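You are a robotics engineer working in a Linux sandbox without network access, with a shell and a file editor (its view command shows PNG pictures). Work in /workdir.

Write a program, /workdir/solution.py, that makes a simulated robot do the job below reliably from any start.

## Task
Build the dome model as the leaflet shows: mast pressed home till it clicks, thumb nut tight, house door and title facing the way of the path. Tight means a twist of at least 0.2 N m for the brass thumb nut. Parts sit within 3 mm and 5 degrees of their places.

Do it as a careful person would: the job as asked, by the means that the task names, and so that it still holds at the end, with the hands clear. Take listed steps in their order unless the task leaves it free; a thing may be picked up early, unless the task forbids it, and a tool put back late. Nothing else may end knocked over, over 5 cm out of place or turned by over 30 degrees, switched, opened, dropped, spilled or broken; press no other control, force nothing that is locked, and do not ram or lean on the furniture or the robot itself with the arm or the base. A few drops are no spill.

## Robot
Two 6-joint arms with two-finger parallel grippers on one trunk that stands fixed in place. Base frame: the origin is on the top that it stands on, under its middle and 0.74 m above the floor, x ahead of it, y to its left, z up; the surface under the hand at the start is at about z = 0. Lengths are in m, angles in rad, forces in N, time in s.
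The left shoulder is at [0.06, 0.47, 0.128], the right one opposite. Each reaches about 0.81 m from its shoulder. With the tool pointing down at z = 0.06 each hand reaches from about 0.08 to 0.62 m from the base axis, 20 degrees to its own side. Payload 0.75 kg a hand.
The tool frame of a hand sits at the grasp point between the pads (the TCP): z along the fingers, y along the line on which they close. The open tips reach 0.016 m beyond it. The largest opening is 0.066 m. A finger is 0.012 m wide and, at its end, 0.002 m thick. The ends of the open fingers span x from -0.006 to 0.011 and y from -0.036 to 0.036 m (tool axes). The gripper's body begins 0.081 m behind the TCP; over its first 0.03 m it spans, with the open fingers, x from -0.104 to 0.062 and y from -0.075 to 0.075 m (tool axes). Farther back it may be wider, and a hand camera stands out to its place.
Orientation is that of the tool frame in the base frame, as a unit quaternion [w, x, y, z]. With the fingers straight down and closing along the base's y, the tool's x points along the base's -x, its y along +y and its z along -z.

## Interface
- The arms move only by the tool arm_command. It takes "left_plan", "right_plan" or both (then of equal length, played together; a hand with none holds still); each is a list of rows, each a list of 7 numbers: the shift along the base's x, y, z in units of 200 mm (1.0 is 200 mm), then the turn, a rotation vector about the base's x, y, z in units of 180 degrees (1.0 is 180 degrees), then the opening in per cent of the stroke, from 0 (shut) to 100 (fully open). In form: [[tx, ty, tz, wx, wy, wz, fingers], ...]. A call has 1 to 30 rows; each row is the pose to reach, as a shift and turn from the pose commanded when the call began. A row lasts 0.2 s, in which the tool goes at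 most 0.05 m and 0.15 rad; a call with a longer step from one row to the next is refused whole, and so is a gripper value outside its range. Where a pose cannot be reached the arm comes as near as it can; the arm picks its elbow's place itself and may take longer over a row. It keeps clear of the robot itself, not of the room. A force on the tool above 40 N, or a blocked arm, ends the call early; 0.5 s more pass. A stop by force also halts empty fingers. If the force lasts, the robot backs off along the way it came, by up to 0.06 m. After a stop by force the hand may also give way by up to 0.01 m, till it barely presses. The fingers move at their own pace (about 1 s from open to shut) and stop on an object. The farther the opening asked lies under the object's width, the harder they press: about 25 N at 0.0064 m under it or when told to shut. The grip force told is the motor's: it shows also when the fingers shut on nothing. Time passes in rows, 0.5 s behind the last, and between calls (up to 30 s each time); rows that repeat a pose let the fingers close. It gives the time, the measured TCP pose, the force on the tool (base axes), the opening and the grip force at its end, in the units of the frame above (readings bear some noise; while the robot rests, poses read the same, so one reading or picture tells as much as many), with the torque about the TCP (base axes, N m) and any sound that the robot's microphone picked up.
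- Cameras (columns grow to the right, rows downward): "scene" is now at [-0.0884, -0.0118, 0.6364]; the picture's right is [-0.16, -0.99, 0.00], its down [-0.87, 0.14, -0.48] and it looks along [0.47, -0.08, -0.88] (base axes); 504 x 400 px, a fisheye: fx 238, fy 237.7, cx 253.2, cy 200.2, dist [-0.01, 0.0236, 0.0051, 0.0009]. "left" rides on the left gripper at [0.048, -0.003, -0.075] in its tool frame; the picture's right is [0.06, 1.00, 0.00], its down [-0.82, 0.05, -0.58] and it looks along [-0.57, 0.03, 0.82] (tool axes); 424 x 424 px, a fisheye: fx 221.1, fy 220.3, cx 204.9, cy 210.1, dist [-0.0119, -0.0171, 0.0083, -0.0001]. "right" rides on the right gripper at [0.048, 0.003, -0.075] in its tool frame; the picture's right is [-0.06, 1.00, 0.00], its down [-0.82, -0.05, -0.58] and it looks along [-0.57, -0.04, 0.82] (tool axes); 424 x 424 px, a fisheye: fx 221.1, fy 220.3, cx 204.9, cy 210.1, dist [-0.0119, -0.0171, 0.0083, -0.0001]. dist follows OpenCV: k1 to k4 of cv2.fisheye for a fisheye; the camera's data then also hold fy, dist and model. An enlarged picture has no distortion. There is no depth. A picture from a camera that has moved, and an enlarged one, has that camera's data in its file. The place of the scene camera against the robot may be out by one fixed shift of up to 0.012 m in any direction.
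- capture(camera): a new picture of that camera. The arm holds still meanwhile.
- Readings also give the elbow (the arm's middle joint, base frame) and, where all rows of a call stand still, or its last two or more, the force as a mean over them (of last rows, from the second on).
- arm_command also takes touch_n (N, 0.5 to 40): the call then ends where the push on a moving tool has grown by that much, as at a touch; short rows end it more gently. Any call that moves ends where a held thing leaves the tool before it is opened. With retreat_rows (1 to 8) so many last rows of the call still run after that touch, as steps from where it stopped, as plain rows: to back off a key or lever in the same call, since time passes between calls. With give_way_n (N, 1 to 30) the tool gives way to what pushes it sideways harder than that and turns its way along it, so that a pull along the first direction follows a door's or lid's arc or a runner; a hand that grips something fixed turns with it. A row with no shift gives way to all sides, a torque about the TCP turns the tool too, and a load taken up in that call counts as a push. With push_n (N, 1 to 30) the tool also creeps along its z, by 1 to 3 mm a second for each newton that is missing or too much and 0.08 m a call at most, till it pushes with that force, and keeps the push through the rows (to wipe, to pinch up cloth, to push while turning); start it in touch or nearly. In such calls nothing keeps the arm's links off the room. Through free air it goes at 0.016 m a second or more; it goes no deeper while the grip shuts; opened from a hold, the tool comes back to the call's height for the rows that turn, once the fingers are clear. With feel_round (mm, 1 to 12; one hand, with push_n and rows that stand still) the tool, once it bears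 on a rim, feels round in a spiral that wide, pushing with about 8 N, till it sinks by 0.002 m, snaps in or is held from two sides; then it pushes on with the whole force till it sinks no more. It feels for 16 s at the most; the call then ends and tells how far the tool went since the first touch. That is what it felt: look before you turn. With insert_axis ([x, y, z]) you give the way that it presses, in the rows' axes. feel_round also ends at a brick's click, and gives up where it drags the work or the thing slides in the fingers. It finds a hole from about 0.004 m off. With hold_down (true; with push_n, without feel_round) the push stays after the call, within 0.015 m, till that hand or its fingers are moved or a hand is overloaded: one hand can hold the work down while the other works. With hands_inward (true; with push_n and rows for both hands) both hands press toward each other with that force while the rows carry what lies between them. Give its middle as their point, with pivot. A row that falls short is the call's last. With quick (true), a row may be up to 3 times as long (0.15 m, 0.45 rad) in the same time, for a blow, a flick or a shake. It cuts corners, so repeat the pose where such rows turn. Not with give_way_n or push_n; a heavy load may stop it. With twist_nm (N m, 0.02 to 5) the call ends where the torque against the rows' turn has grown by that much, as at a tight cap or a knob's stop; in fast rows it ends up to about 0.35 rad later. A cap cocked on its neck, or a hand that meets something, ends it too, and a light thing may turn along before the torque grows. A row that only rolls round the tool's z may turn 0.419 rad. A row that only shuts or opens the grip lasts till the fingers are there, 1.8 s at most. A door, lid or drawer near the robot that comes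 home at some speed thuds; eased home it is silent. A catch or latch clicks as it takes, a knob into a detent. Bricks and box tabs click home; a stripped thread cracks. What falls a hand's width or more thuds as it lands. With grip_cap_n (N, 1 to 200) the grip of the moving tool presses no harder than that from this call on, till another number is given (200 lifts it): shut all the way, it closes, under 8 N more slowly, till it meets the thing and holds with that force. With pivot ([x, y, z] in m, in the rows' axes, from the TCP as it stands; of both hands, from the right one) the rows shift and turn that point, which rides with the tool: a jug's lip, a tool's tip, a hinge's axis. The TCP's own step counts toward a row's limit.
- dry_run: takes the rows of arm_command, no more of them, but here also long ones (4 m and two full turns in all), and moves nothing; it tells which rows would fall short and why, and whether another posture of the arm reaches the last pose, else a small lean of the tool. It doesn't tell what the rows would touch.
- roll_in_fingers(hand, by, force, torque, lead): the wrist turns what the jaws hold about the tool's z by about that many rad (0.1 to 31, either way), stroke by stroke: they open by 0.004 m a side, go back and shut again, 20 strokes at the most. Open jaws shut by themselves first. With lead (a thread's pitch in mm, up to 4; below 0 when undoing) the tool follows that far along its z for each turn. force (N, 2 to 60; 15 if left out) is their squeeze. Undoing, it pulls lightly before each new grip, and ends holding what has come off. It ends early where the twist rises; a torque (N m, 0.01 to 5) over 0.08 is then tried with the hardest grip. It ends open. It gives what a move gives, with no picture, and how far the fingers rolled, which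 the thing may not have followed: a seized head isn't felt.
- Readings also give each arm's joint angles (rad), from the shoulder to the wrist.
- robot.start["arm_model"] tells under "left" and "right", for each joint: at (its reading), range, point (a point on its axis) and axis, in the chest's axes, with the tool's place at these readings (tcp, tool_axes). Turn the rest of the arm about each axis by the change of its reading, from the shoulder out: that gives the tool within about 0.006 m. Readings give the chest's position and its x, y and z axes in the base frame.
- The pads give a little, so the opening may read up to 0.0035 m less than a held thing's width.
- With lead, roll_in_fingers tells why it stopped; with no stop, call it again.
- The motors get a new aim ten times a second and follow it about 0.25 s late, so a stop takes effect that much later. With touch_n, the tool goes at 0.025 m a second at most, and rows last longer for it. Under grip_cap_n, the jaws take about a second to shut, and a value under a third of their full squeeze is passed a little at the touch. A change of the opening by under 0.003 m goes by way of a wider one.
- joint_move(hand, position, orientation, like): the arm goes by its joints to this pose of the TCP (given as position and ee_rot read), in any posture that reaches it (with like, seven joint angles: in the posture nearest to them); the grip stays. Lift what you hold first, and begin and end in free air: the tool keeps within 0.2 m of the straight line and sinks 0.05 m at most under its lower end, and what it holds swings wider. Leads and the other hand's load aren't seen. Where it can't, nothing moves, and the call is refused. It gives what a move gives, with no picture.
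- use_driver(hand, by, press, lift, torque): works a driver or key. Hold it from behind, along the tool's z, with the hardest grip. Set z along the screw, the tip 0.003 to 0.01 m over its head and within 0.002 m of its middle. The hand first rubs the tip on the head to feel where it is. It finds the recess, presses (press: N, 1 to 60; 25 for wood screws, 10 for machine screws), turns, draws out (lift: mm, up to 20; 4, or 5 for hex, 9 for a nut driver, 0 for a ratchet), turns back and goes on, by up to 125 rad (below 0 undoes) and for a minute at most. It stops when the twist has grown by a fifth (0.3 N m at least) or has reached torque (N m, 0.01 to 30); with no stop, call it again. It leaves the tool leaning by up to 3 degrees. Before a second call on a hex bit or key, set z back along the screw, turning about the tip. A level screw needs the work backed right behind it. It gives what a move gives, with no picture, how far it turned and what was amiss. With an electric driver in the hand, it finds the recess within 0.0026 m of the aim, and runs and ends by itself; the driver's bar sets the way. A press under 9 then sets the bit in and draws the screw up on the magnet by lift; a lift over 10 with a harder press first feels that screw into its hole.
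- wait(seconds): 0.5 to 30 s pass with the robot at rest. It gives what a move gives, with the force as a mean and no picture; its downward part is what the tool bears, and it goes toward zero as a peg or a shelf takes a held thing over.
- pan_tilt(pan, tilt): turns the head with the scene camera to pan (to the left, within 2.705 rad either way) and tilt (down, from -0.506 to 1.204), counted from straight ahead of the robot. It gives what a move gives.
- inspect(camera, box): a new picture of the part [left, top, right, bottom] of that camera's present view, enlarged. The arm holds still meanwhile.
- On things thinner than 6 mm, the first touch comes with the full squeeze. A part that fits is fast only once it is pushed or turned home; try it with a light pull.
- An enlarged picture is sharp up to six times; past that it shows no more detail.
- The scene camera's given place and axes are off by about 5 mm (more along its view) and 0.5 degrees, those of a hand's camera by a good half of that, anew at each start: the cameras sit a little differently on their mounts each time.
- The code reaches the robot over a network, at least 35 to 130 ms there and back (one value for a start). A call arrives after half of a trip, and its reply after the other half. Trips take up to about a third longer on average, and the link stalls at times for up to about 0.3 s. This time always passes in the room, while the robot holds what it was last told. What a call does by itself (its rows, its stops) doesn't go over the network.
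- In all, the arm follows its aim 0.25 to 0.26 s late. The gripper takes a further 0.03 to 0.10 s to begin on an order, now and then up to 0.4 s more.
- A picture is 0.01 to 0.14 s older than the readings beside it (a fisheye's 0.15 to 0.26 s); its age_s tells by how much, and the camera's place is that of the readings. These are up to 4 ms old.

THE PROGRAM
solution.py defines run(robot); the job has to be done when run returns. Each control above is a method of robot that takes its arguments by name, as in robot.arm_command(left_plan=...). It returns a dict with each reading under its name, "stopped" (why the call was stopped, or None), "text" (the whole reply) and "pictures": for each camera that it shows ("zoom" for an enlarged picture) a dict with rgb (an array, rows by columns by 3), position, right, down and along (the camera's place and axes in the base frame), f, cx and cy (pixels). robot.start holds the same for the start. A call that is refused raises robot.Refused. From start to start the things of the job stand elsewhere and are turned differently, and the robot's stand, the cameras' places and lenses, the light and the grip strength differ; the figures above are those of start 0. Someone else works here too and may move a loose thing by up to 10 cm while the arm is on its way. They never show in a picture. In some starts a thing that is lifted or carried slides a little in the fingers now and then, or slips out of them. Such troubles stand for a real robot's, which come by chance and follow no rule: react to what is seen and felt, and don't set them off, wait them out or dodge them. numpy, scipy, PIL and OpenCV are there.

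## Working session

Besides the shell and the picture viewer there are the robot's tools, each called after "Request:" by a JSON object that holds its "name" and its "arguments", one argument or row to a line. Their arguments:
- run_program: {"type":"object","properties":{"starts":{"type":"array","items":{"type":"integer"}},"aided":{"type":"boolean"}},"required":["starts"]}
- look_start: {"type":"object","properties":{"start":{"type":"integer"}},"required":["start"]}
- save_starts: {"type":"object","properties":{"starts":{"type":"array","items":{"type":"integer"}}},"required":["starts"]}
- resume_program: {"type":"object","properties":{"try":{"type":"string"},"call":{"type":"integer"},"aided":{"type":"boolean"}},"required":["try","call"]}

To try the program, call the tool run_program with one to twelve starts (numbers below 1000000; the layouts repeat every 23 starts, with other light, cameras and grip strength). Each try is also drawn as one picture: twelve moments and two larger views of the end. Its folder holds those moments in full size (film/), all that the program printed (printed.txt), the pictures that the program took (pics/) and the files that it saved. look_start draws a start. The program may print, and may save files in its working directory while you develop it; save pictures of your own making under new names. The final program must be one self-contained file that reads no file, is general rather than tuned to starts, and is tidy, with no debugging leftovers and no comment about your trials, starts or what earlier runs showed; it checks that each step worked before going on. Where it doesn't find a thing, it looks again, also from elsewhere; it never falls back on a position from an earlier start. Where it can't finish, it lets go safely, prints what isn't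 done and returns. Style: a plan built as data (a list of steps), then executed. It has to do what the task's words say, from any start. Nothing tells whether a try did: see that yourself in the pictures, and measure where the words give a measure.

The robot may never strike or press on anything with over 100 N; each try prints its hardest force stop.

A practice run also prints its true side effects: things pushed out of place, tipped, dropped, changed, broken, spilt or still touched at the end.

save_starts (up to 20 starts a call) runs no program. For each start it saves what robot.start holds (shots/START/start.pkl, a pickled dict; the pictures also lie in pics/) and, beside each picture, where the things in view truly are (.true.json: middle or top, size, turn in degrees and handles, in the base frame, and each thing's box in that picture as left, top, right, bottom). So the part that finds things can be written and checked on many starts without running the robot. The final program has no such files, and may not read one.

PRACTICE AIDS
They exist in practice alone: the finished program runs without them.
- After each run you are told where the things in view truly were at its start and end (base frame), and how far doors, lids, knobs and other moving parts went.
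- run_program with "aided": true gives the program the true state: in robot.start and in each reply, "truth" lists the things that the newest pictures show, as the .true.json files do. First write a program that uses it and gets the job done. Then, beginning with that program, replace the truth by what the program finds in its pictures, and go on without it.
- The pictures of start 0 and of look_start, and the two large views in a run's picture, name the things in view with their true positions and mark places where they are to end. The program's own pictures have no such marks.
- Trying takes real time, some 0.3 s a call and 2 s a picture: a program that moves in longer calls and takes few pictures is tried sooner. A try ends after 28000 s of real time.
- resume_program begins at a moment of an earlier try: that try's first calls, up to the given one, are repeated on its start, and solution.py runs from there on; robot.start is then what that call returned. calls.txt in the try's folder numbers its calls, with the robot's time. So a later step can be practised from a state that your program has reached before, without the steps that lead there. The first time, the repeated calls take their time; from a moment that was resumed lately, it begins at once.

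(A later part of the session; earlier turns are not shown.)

View /workdir/v/a.png

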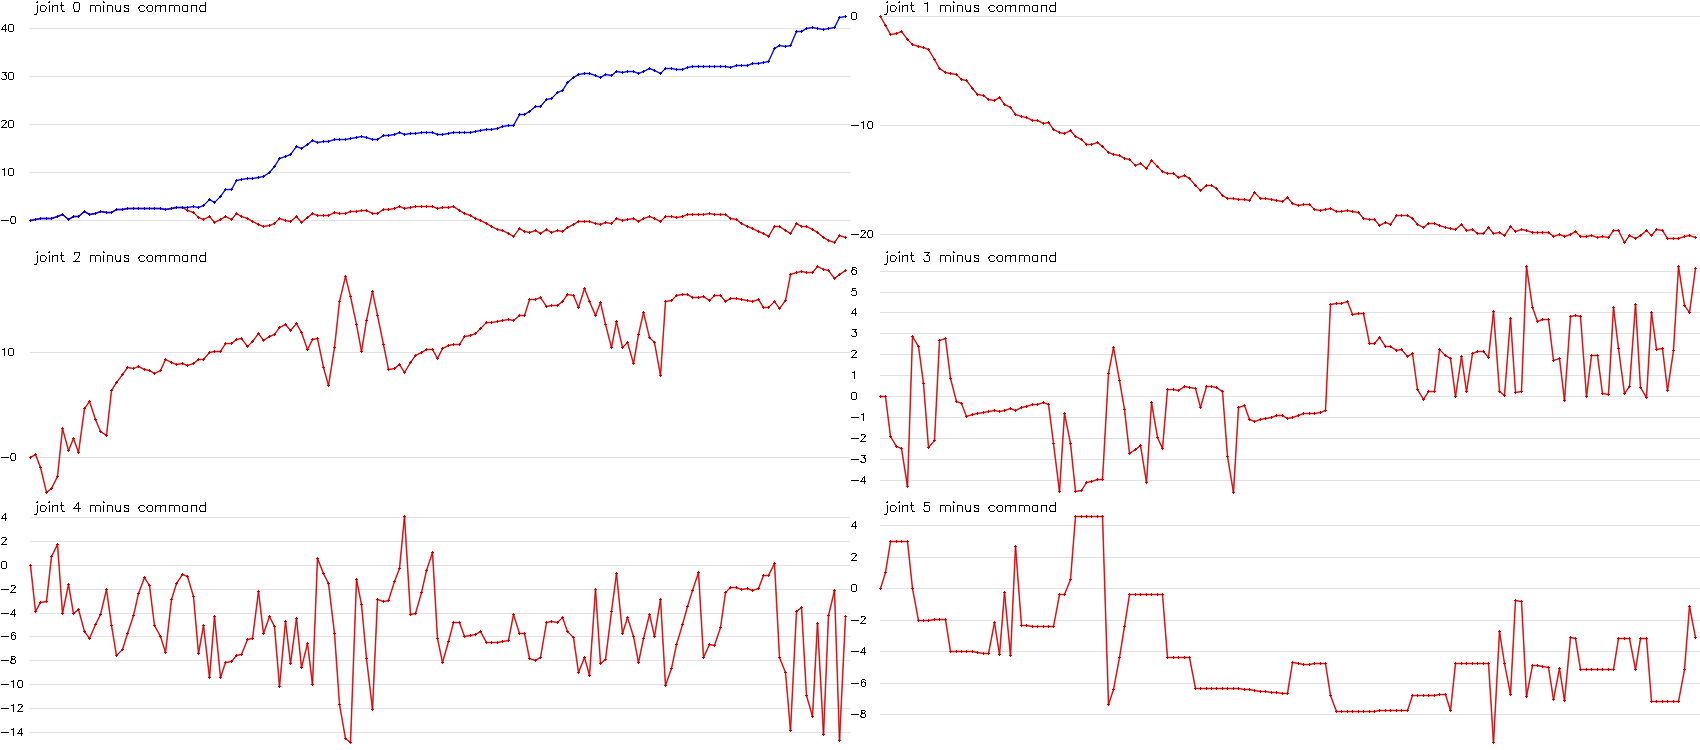

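```bash
cd /workdir; ls; wc -l src/* dev/*; cat src/10_geometry.py src/20_shapes.py
```

```text
__pycache__
dev
pics
runs
shots
solution.py
src
start0
v
  103 src/10_geometry.py
   79 src/20_shapes.py
  104 src/25_parts.py
  255 src/30_fit.py
   78 src/40_kinematics.py
  121 src/45_arm.py
   19 dev/an1.py
   17 dev/an2.py
   11 dev/an3.py
   21 dev/an4.py
   28 dev/an5.py
    8 dev/an6.py
   16 dev/an7.py
   13 dev/an8.py
   71 dev/base0.py
   81 dev/base1.py
   15 dev/base2.py
   27 dev/c_board.py
   21 dev/c_finger.py
   25 dev/c_finger2.py
   14 dev/c_finger3.py
   32 dev/c_parts.py
   34 dev/c_parts2.py
   68 dev/c_rack.py
   21 dev/e1.py
   21 dev/e2.py
   19 dev/e3.py
   16 dev/e4.py
   14 dev/e5.py
   90 dev/kit.py
    3 dev/mk.sh
   16 dev/mont.py
   22 dev/ortho.py
   14 dev/t1.py
    9 dev/t2.py
   10 dev/t3.py
 1516 total
import itertools

import cv2
import numpy as np
from scipy.linalg import block_diag
from scipy.spatial import cKDTree
from scipy.spatial.transform import Rotation

MM = 0.001
DEG = np.pi / 180
UP = np.array([0.0, 0.0, 1.0])


# ---------------------------------------------------------------- geometry

def rot(vector):
    return cv2.Rodrigues(np.asarray(vector, float))[0]


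def rotvec(R):
    return Rotation.from_matrix(R[:3, :3]).as_rotvec()


def squared_up(axes):
    """The rotation whose columns are nearest to these three axes."""
    u, _, v = np.linalg.svd(np.array(axes, float).T)
    return u @ v


def cross(a, b):
    return np.array([a[1] * b[2] - a[2] * b[1], a[2] * b[0] - a[0] * b[2], a[0] * b[1] - a[1] * b[0]])


def pose(R=None, t=(0, 0, 0)):
    T = np.eye(4)
    T[:3, 3] = t
    if R is not None:
        T[:3, :3] = R[:3, :3]
    return T


def shift(x=0.0, y=0.0, z=0.0):
    return pose(None, (x, y, z))


def turn_x(angle):
    return pose(rot((angle, 0, 0)))


def turn_y(angle):
    return pose(rot((0, angle, 0)))


def turn_z(angle):
    return pose(rot((0, 0, angle)))


def inv(T):
    return pose(T[:3, :3].T, -T[:3, :3].T @ T[:3, 3])


def apply(T, points):
    return np.asarray(points, float) @ T[:3, :3].T + T[:3, 3]


def nudge(six):
    """The pose of a shift (first three numbers) and a rotation vector (last three)."""
    return pose(rot(six[3:]), six[:3])


def six_of(T):
    return np.r_[T[:3, 3], rotvec(T)]


def norm(v):
    return float(np.linalg.norm(v))


def unit(v):
    v = np.asarray(v, float)
    return v / np.maximum(np.linalg.norm(v, axis=-1, keepdims=True), 1e-12)


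def wrap(angle, period=2 * np.pi):
    return (angle + period / 2) % period - period / 2


def heading(v):
    return float(np.arctan2(v[1], v[0]))


def angle_between(a, b):
    return float(np.arctan2(norm(cross(a, b)), np.dot(a, b)))


def swing(a, b):
    """The smallest rotation that takes direction a to direction b."""
    return rot(unit(cross(a, b)) * angle_between(a, b))


def spread(xy, z, tilt, yaw):
    """The covariance of a pose in its own axes, from standard deviations in mm and degrees."""
    return np.diag([xy * MM, xy * MM, z * MM, tilt * DEG, tilt * DEG, yaw * DEG]) ** 2


# ---------------------------------------------------------------- shapes (all sizes in mm)

PAINT = {
    "table": (118, 121, 119), "lawn": (98, 122, 66), "sand": (196, 183, 150), "pine": (228, 186, 125),
    "orange": (236, 126, 58), "grey": (122, 122, 124), "ply": (205, 155, 92), "burnt": (128, 88, 62),
    "walnut": (132, 78, 50), "steel": (235, 235, 232), "white": (225, 224, 212), "brass": (130, 94, 28),
    "teal": (44, 140, 130), "yellow": (190, 160, 40), "roof": (180, 96, 70), "dark": (34, 34, 36),
    "navy": (50, 54, 84), "green": (66, 130, 68), "red": (190, 62, 48), "black": (30, 29, 27),
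}


class Shape:
    """A surface of flat convex faces, each a pair of corner points and paint."""

    def __init__(self, faces):
        tris, paints, found = [], [], {}
        for corners, paint in faces:
            corners = np.asarray(corners, float) * MM
            normal = unit(np.cross(corners, np.roll(corners, -1, 0)).sum(0))
            for i in range(1, len(corners) - 1):
                tris.append(corners[[0, i, i + 1]])
                paints.append(PAINT[paint])
            for a, b in zip(corners, np.roll(corners, -1, 0)):
                key = frozenset((tuple(np.round(a, 7)), tuple(np.round(b, 7))))
                if len(key) == 2:
                    found.setdefault(key, (a, b, []))[2].append((corners.mean(0), normal, paint))
        self.tris, self.paints = np.array(tris), np.array(paints, float)
        edges = list(found.values())
        self.ends = np.array([(a, b) for a, b, _ in edges])
        self.wings = np.array([(f[0][0], f[-1][0]) for _, _, f in edges])
        self.sharp = np.array([len(f) != 2 or f[0][2] != f[1][2] or abs(f[0][1] @ f[1][1]) < 0.87
                               for _, _, f in edges])
        self.points = np.unique(np.round(self.tris.reshape(-1, 3), 5), axis=0)


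def rectangle(width, depth, z):
    return np.array([(-1, -1, 0), (1, -1, 0), (1, 1, 0), (-1, 1, 0)]) * (width / 2, depth / 2, 0) + (0, 0, z)


def circle(radius, z, sides=32):
    a = np.arange(sides) * 2 * np.pi / sides
    return np.c_[radius * np.cos(a), radius * np.sin(a), np.full(sides, z)]


def loft(rings, paint, capped=True):
    """The faces that join a row of rings; paint is one name, or one for each band."""
    paints = [paint] * (len(rings) - 1) if isinstance(paint, str) else paint
    faces = [(rings[0], paints[0]), (rings[-1], paints[-1])] if capped else []
    for low, high, band in zip(rings, rings[1:], paints):
        faces += [([low[i - 1], low[i], high[i], high[i - 1]], band) for i in range(len(low))]
    return faces


def block(width, depth, low, high, paint):
    return loft([rectangle(width, depth, low), rectangle(width, depth, high)], paint)


def tube(outer, inner, low, high, paint, sides=32, bore=None):
    rings = [circle(r, z, sides) for r, z in ((outer, low), (outer, high), (inner, high), (inner, low), (outer, low))]
    return loft(rings, [paint, paint, bore or paint, paint], capped=False)


def slab(width, depth, low, high, bevel, paint):
    """A block whose upper and lower edges are bevelled."""
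    sizes = ((bevel, low), (0, low + bevel), (0, high - bevel), (bevel, high))
    return loft([rectangle(width - 2 * e, depth - 2 * e, z) for e, z in sizes], paint)


def pocket(width, depth, wall, height, flare, lead, paint):
    """Four walls round a rectangular hole whose mouth widens by flare over the depth lead."""
    sizes = ((wall, 0), (wall, height), (flare, height), (0, height - lead), (0, 0))
    return loft([rectangle(width + 2 * e, depth + 2 * e, z) for e, z in sizes], paint, capped=False)


def put(faces, x=0.0, y=0.0, z=0.0, yaw=0.0):
    T = shift(x, y, z) @ turn_z(yaw * DEG)
    return [(apply(T, corners), paint) for corners, paint in faces]
```

```bash
cd /workdir; cat src/25_parts.py src/30_fit.py
```

```text
LAWN = 20.0
RIB_RADIUS, RIB_ANGLES = 105.0, 22.5 + 45.0 * np.arange(8)
HOUSE_AT, TITLE_AT = (0.0, -50.0), (106.0, -119.0)
RED_TREE_AT, GREEN_TREES_AT = (-126.0, -111.0), ((-126.0, 111.0), (126.0, 111.0))
STAND_TOP, RACK_ROW, HOLDER_TITLE_AT = 9.0, 34.0 * (np.arange(8) - 3.5), (0.0, -60.0)


def board_faces():
    """The origin is in the middle of the lawn; the path runs toward -y."""
    faces = slab(300, 269.7, -18, 0, 1.5, "pine")
    faces += [(rectangle(293.7, 263.4, 0.02), "lawn"), (circle(91.3, 0.06, 64), "sand")]
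    faces += put([(rectangle(17, 51.7, 0.04), "sand")], -8.1, -105.85)
    for angle in RIB_ANGLES:
        faces += put(put(pocket(14.8, 6.8, 3.55, 12, 1.2, 3, "orange"), RIB_RADIUS), yaw=angle)
    faces += pocket(14.6, 14.6, 4.05, 16, 1.3, 3, "orange")
    faces += put(pocket(45, 37, 3.2, 6, 1.1, 2.5, "grey"), *HOUSE_AT)
    faces += put(pocket(61, 5, 3.2, 8, 1.0, 2.5, "grey"), *TITLE_AT)
    for place in (RED_TREE_AT, *GREEN_TREES_AT):
        faces += put(tube(10.05, 4.25, 0, 13, "grey", 24, "dark"), *place)
    return faces


def rack_faces():
    """The origin is in the middle of the row of pockets for the ribs' feet; their heads lie toward -x."""
    faces = put(slab(112.6, 273.5, -8, 0, 1, "pine"), -39) + put(slab(10, 272, 108.5, 118, 0.8, "pine"), -83.3)
    for y in (-130.3, 130.3):
        faces += put(block(10, 10, 0, 108.5, "pine"), -83.3, y)
    for y in RACK_ROW:
        faces += put(pocket(14.9, 6.6, 3.25, 10, 1.2, 3, "grey"), 0, y)
        for side in (-5.7, 5.7):
            faces += put(block(9.9, 4.1, 118, 123.75, "grey"), -83.3, y + side)
    return faces


def holder_faces():
    """The origin is under the mast."""
    faces = put(slab(72, 280, -8, 0, 1, "pine"), 0, 60) + pocket(14.8, 14.8, 3.27, 15, 1.2, 3, "grey")
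    faces += put(pocket(61.3, 5.2, 3.2, 9, 1, 2.5, "grey"), *HOLDER_TITLE_AT)
    for y in (60, 120, 180):
        faces += put(tube(9.85, 4.3, 0, 12, "grey", 24, "dark"), 0, y)
    return faces


def house_faces():
    """The door is in the wall toward -y."""
    gables = [np.array([(x, -18, 32), (x, 18, 32), (x, 0, 46)]) for x in (-22, 22)]
    faces = block(44, 36, 0, 32, "yellow") + loft(gables, "roof")
    return faces + put(block(9, 1, 7.1, 24.2, "dark"), -9, -18) + put(block(11, 1, 15.1, 24.2, "dark"), 9, -18)


def mast_faces():
    stud = loft([circle(3, 128, 16), circle(3, 150, 16), circle(2, 151, 16)], "steel")
    return block(14, 14, 0, 112.8, "walnut") + block(9, 9, 112.8, 128, "walnut")[1:] + stud


def hub_faces():
    def tooth(slot, z):
        sin, cos = np.sin(22.5 * DEG), np.cos(22.5 * DEG)
        (x0, y0), (x1, y1) = ((r * cos + slot * sin, r * sin - slot * cos) for r in (12.45, 27.6))
        return np.array([(x0, y0, z), (x1, y1, z), (28, 0, z), (x1, -y1, z), (x0, -y0, z)])

    faces = loft([circle(28, 0), circle(28, 5)], "orange") + pocket(10, 10, 5, 18.5, 0.01, 1, "orange")
    for k in range(8):
        faces += put(loft([tooth(3.4, 5), tooth(3.4, 14.8), tooth(4.6, 18.5)], "orange")[1:], yaw=45 * k)
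    return faces


def rib_faces():
    """The origin is under the foot; x points out of the dome."""
    outer = [(7, 0), (7, 22), (5, 41), (1, 56), (-4.45, 69), (-13.4, 84.8), (-26.7, 100.4), (-41, 112.4), (-56, 121),
             (-72, 127.3), (-90, 131.1)]
    inner = [(-7, 0), (-7.3, 22), (-8.8, 38), (-12.5, 52), (-17.1, 63), (-23.9, 75), (-37, 91), (-49, 100.7),
             (-62, 108.4), (-74.5, 113.5), (-74.5, 118)]
    ledge, chin = (-13.4, 100.4), (-90, 118)
    pieces = [[inner[i], outer[i], outer[i + 1], inner[i + 1]] for i in range(10)]
    pieces += [[outer[5], ledge, outer[6]], [inner[10], outer[10], chin]]
    rim = outer[:6] + [ledge] + outer[6:] + [chin] + inner[::-1]
    faces = [([(x, y, z) for x, z in piece], "ply") for piece in pieces for y in (-3, 3)]
    return faces + loft([[(x, y, z) for x, z in rim] for y in (-3, 3)], "burnt", capped=False)


def title_faces():
    """The print is on the face toward -y."""
    sheet = [(x, -2.03, z) for x, z in ((-28, 11), (28, 11), (28, 33), (-28, 33))]
    return block(60, 4, 0, 34, "white") + [(sheet, "navy")]


def tree_faces(paint):
    trunk = loft([circle(3, 0, 16), circle(3.8, 1, 16), circle(3.8, 33, 16)], "burnt")
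    crown = ((7, 33), (16, 38), (18, 44.3), (18, 58.3), (14, 69), (5, 76))
    return trunk + loft([circle(r, z, 9) for r, z in crown], paint)


# Cuts through a finger, in the tool's axes: z, least x, greatest x, inner y, outer y (y from the pad outward).
FINGER_CUTS = np.array([(-80, -20.5, 23.5, 7, 24), (-62, -23.8, 29.7, 7, 22), (-54, -25.7, 31.9, 6.6, 21.5),
                        (-47, -23.5, 25.9, 5.9, 22), (-43, -22.2, 21.8, 5.5, 23.1), (-33, -18.8, 18.1, 4.8, 23),
                        (16, -2, 8, 0.3, 1.7)])


def finger_faces(side):
    return loft([[(x0, side * y0, z), (x1, side * y0, z), (x1, side * y1, z), (x0, side * y1, z)]
                 for z, x0, x1, y0, y1 in FINGER_CUTS], "black")


# ---------------------------------------------------------------- fitting shapes to pictures

class Body:
    """A rigid thing with a pose in the frame of its parent (none: the world, whose z = 0 is the table)."""

    def __init__(self, name, shape=None, T=None, parent=None):
        self.name, self.shape, self.parent = name, shape, parent
        self.T = np.eye(4) if T is None else T

    @property
    def world(self):
        return self.T if self.parent is None else self.parent.world @ self.T

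    @property
    def at(self):
        return self.world[:3, 3]

    def chain(self):
        return [self] + (self.parent.chain() if self.parent else [])

    def attach(self, parent, world=None):
        world = self.world if world is None else world
        self.parent, self.T = parent, inv(parent.world) @ world if parent else world


class View:
    """A picture with its lens; eye is the body that stands for the camera."""

    def __init__(self, picture, eye):
        self.rgb, self.eye = np.ascontiguousarray(picture["rgb"]), eye
        self.focal = np.array([picture["f"], picture.get("fy", picture["f"])], float)
        self.centre = np.array([picture["cx"], picture["cy"]], float)
        self.dist = picture.get("dist")
        self.size = np.array(self.rgb.shape[1::-1])
        self.smooth = cv2.GaussianBlur(self.rgb.astype(np.float32), (0, 0), 0.7)

    def _bend(self, angle):
        return 1 + sum(k * angle ** (2 * i + 2) for i, k in enumerate(self.dist))

    def project(self, points):
        """Pixels of points that are given in the camera's axes."""
        if self.dist is None:
            return points[..., :2] / np.maximum(points[..., 2:], 1e-4) * self.focal + self.centre
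        off = np.maximum(np.linalg.norm(points[..., :2], axis=-1, keepdims=True), 1e-9)
        angle = np.minimum(np.arctan2(off, points[..., 2:]), 1.4)
        return points[..., :2] / off * angle * self._bend(angle) * self.focal + self.centre

    def rays(self, pixels):
        flat = (np.asarray(pixels, float) - self.centre) / self.focal
        if self.dist is None:
            return unit(np.concatenate([flat, np.ones_like(flat[..., :1])], -1))
        angle = off = np.linalg.norm(flat, axis=-1, keepdims=True)
        for _ in range(6):
            angle = off / self._bend(np.minimum(angle, 1.4))
        return np.concatenate([unit(flat) * np.sin(angle), np.cos(angle)], -1)

    def pixels(self, points):
        return self.project(apply(inv(self.eye.world), points))

    def on_level(self, pixels, z):
        """Where the rays of these pixels meet the level z of the world."""
        T = self.eye.world
        rays = self.rays(pixels) @ T[:3, :3].T
        return T[:3, 3] + rays * (z - T[2, 3]) / np.minimum(rays[..., 2:], -1e-3)

    def inside(self, pixels, margin=3):
        ok = ((pixels > margin) & (pixels < self.size - 1 - margin)).all(-1)
        return ok & (np.linalg.norm((pixels - self.centre) / self.focal, axis=-1) < (1.0 if self.dist is not None else 1.7))

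    def colours(self, pixels):
        grid = np.asarray(pixels, np.float32).reshape(len(pixels), -1, 2)
        taken = cv2.remap(self.smooth, grid, None, cv2.INTER_LINEAR, borderMode=cv2.BORDER_REPLICATE)
        return taken.reshape(*np.shape(pixels)[:-1], 3)


def first_hits(tris, rays):
    """For each ray from the origin, the distance to the nearest triangle and its index (-1: none)."""
    sides = np.cross(np.roll(tris, -1, 1), np.roll(tris, -2, 1))
    volume = (tris[:, 0] * sides[:, 0]).sum(1)
    usable = (np.abs(volume) > 1e-16) & (tris[..., 2] > 0).any(1)
    sides /= np.where(usable, volume, 1)[:, None, None]
    flat = tris[..., :2] / np.maximum(tris[..., 2:], 1e-6)
    low, high = flat.min(1), flat.max(1)
    spots = rays[:, :2] / np.maximum(rays[:, 2:], 1e-6)
    nearness, index = np.zeros(len(rays)), np.full(len(rays), -1)
    splits = max(1, int(np.sqrt(len(rays) / 120)))
    for strip in np.array_split(np.argsort(spots[:, 0]), splits):
        for tile in np.array_split(strip[np.argsort(spots[strip, 1])], splits):
            near = np.flatnonzero(usable & (high >= spots[tile].min(0)).all(1) & (low <= spots[tile].max(0)).all(1))
            if len(near):
                a, b, c = (sides[near, i] @ rays[tile].T for i in range(3))
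                hit = (a + b + c) * ((a >= 0) & (b >= 0) & (c >= 0))
                nearness[tile] = hit.max(0)
                index[tile] = np.where(nearness[tile] > 0, near[hit.argmax(0)], -1)
    return 1 / np.maximum(nearness, 1e-3), index


def tone(rgb):
    """Log brightness and two log colour ratios: steps in these do not depend on exposure or colour cast."""
    r, g, b = np.moveaxis(np.log(np.maximum(rgb, 0) + 10.0), -1, 0)
    return np.stack([(r + g + b) / 3, r - g, (r + g) / 2 - b], -1)


class Outline:
    """Points on the edges of some bodies that a view should show, with the step in tone across each."""

    def __init__(self, view, bodies, scene, most=450):
        self.view, self.bodies = view, bodies
        to_eye = inv(view.eye.world)
        found = [self._candidates(body, to_eye @ body.world, most) for body in bodies]
        self.owner = np.concatenate([np.full(len(f[0]), i) for i, f in enumerate(found)])
        self.local, self.along, self.edge = (np.concatenate(x) for x in zip(*found))
        self.step = np.zeros((len(self.owner), 3))
        if not len(self.owner):
            return
        scene = list(dict.fromkeys([*bodies, *scene]))
        tris = np.concatenate([apply(to_eye @ body.world, body.shape.tris) for body in scene])
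        paints = np.concatenate([body.shape.paints for body in scene])
        normals = unit(np.cross(tris[:, 1] - tris[:, 0], tris[:, 2] - tris[:, 0]))
        normals *= -np.sign((normals * tris[:, 0]).sum(1, keepdims=True))
        lit = paints * (0.48 + 0.52 * np.clip(normals @ to_eye[:3, 2], -0.3, 1))[:, None]
        tones = tone(np.vstack([lit, PAINT["table"]]))
        points, pixels, across = self.place()
        rays = np.concatenate([unit(points), view.rays(pixels - 1.5 * across), view.rays(pixels + 1.5 * across)])
        depth, index = (x.reshape(3, -1) for x in first_hits(tris, rays))
        self.step = tones[index[2]] - tones[index[1]]
        same = (np.abs(self.step).sum(1) < 0.01) & (np.abs((normals[index[1]] * normals[index[2]]).sum(1)) > 0.9)
        finger = (paints[index[1:]] == PAINT["black"]).all(-1) & (index[1:] >= 0)
        own = np.array([(body.shape.paints[0] == PAINT["black"]).all() for body in bodies])[self.owner]
        keep = (depth[0] > np.linalg.norm(points, axis=1) - 0.6 * MM) & ~same & (own | ~finger.any(0))
        for name in ("owner", "local", "along", "edge", "step"):
            setattr(self, name, getattr(self, name)[keep])

    def _candidates(self, body, T, most):
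        shape, view = body.shape, self.view
        ends, wings = apply(T, shape.ends), apply(T, shape.wings)
        side = np.einsum("ej,ewj->ew", np.cross(ends[:, 0], ends[:, 1]), wings)
        drawn = np.flatnonzero((shape.sharp | (side[:, 0] * side[:, 1] > 0)) & (ends[..., 2] > 0.01).any(1))
        lengths = np.arccos(np.clip((unit(ends[drawn, 0]) * unit(ends[drawn, 1])).sum(1), -1, 1)) * view.focal[0]
        marks = np.cumsum(lengths)
        spots = np.arange(1.5, marks[-1] if len(marks) else 0, 3.0)
        which = np.searchsorted(marks, spots)
        part, edge = 1 - (marks[which] - spots) / lengths[which], drawn[which]
        along = shape.ends[edge, 1] - shape.ends[edge, 0]
        local = shape.ends[edge, 0] + part[:, None] * along
        points = apply(T, local)
        seen = np.flatnonzero(view.inside(view.project(points)) & (points[:, 2] > 0.02))
        seen = seen[::len(seen) // (2 * most) + 1]
        return local[seen], unit(along[seen]), np.c_[edge, part][seen]

    def place(self):
        """The points in the camera's axes, their pixels, and the picture's direction across each edge."""
        to_eye = inv(self.view.eye.world)
        T = np.array([to_eye @ body.world for body in self.bodies])[self.owner]
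        points = np.einsum("nij,nj->ni", T[:, :3, :3], self.local) + T[:, :3, 3]
        pixels = self.view.project(points)
        along = unit(self.view.project(points + 1e-5 * np.einsum("nij,nj->ni", T[:, :3, :3], self.along)) - pixels)
        return points, pixels, along[:, ::-1] * (-1, 1)

    def search(self, pixels, across, reach, choices=4):
        """The likeliest edges in the picture across each point: their offsets in pixels and their merits."""
        steps = np.arange(-reach - 3, reach + 4)
        lines = pixels[:, None] + steps[:, None] * across[:, None]
        beside = across[:, None, ::-1] * (1, -1)
        colours = sum(self.view.colours(lines + k * beside) for k in (-1.2, 0, 1.2)) / 3
        slope = np.linalg.norm(colours[:, 3:-1] - colours[:, 1:-3], axis=2)
        before, here, after = slope[:, :-2], slope[:, 1:-1], slope[:, 2:]
        tones = tone(colours)
        seen, step = (tones[:, 5:-1] + tones[:, 6:] - tones[:, 1:-5] - tones[:, :-6]) / 2, self.step[:, None]
        colour = np.linalg.norm(step[..., 1:], axis=2, keepdims=True)
        loose = 0.3 * colour + 0.2 * np.abs(seen[..., :1])
        slack = np.concatenate([0.35 + 0.4 * np.abs(step[..., :1]) + 0 * loose, 0.12 + loose, 0.15 + loose], 2)
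        merit = np.exp(-0.5 * (((seen - 0.9 * step) / slack) ** 2).sum(2))
        merit *= np.clip((np.linalg.norm(seen, axis=2) - 0.06) / 0.15, 0, 1) * np.clip((here - 3) / 8, 0, 1)
        merit *= (here >= before) & (here > after) & self.view.inside(lines[:, 3:-3], 1)
        offsets = steps[3:-3] + np.clip(0.5 * (before - after) / np.minimum(before - 2 * here + after, -1e-6), -0.5, 0.5)
        best = np.argsort(-merit, axis=1)[:, :choices]
        return np.take_along_axis(offsets, best, 1), np.take_along_axis(merit, best, 1)

    def slopes(self, points, pixels, across, free):
        """How far each point moves across its edge, in pixels, for small moves of the free bodies."""
        eye = self.view.eye.world
        push = np.stack([((self.view.project(points + 1e-6 * e) - pixels) * across).sum(1) for e in np.eye(3)], 1)
        push, places = push @ eye[:3, :3].T / 1e-6, apply(eye, points)
        columns = []
        for body in free:
            sign = np.array([body in b.chain() for b in self.bodies], float)[self.owner] - (body in self.view.eye.chain())
            T = body.world
            columns.append(sign[:, None] * np.c_[push @ T[:3, :3], np.cross(places - T[:3, 3], push) @ T[:3, :3]])
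        return np.concatenate(columns, 1)


class Fit:
    """Moves the free bodies until the edges of the wanted ones lie on those in the pictures.

    free gives the covariance of each body's present pose, in its own axes; scene lists what else may hide an edge.
    """

    def __init__(self, views, wanted, free, scene=(), reaches=(24, 8, 4), tries=6):
        self.free, self.rng = list(free), np.random.default_rng(0)
        self.scale = block_diag(*(np.linalg.cholesky(free[body]) for body in self.free))
        first = [body.T.copy() for body in self.free]
        for stage, reach in enumerate(reaches):
            if stage < 2:
                self.outlines = [o for o in (Outline(v, wanted, scene) for v in views) if len(o.owner)]
            if not self.outlines:
                self.hit, self.owner, self.cov, self.score = np.zeros(0), np.zeros(0), self.scale @ self.scale.T, 0.0
                break
            moved = np.concatenate([six_of(inv(T) @ body.T) for T, body in zip(first, self.free)])
            change = self.scale @ self._solve(reach, np.linalg.solve(self.scale, moved), tries if stage == 0 else 1)
            for body, six in zip(self.free, change.reshape(-1, 6)):
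                body.T = body.T @ nudge(six)
        self.wanted = list(wanted)

    def _solve(self, reach, moved, tries):
        rows = []
        for outline in self.outlines:
            points, pixels, across = outline.place()
            rows.append((outline.slopes(points, pixels, across, self.free) @ self.scale,
                         *outline.search(pixels, across, reach), outline.owner))
        J, offsets, merits, self.owner = (np.concatenate(x) for x in zip(*rows))
        best = None
        for attempt in range(tries):
            x = np.zeros(len(moved))
            widths = np.geomspace(max(reach * 0.5, 1.0), 0.7, 9 if reach > 5 else 4)
            if attempt:
                x = self.rng.normal(size=len(x))
                x *= min(1.0, 0.45 * reach / max(np.sqrt(np.mean((J @ x) ** 2)), 1e-9))
                widths = np.geomspace(max(reach * 0.25, 1.0), 0.7, 9)
            for width in widths:
                weights = merits * np.exp(-0.5 * ((offsets - (J @ x)[:, None]) / width) ** 2)
                weights /= weights.sum(1, keepdims=True) + 0.06
                trust = 0.15 / (width ** 2 + 0.5)
                info = trust * (J.T * weights.sum(1)) @ J + np.eye(len(x))
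                x = np.linalg.solve(info, trust * J.T @ (weights * offsets).sum(1) - moved)
            near = (merits * np.exp(-0.5 * ((offsets - (J @ x)[:, None]) / 1.2) ** 2)).max(1)
            score = np.log1p(near / 0.1).sum() - 2 * ((x + moved) ** 2).sum()
            if best is None or score > best[0]:
                best = score, x, info, near
        self.score, x, info, near = best
        self.hit = near > 0.06
        self.cov = self.scale @ np.linalg.solve(info, self.scale.T)
        return x

    def support(self, body):
        """The share of the body's visible edges that the pictures bear out."""
        hits = self.hit[self.owner == self.wanted.index(body)]
        return float(hits.sum() / (len(hits) + 8))

    def doubt(self, body):
        """The covariance that is left of a free body's pose."""
        i = 6 * self.free.index(body)
        return self.cov[i:i + 6, i:i + 6]
```

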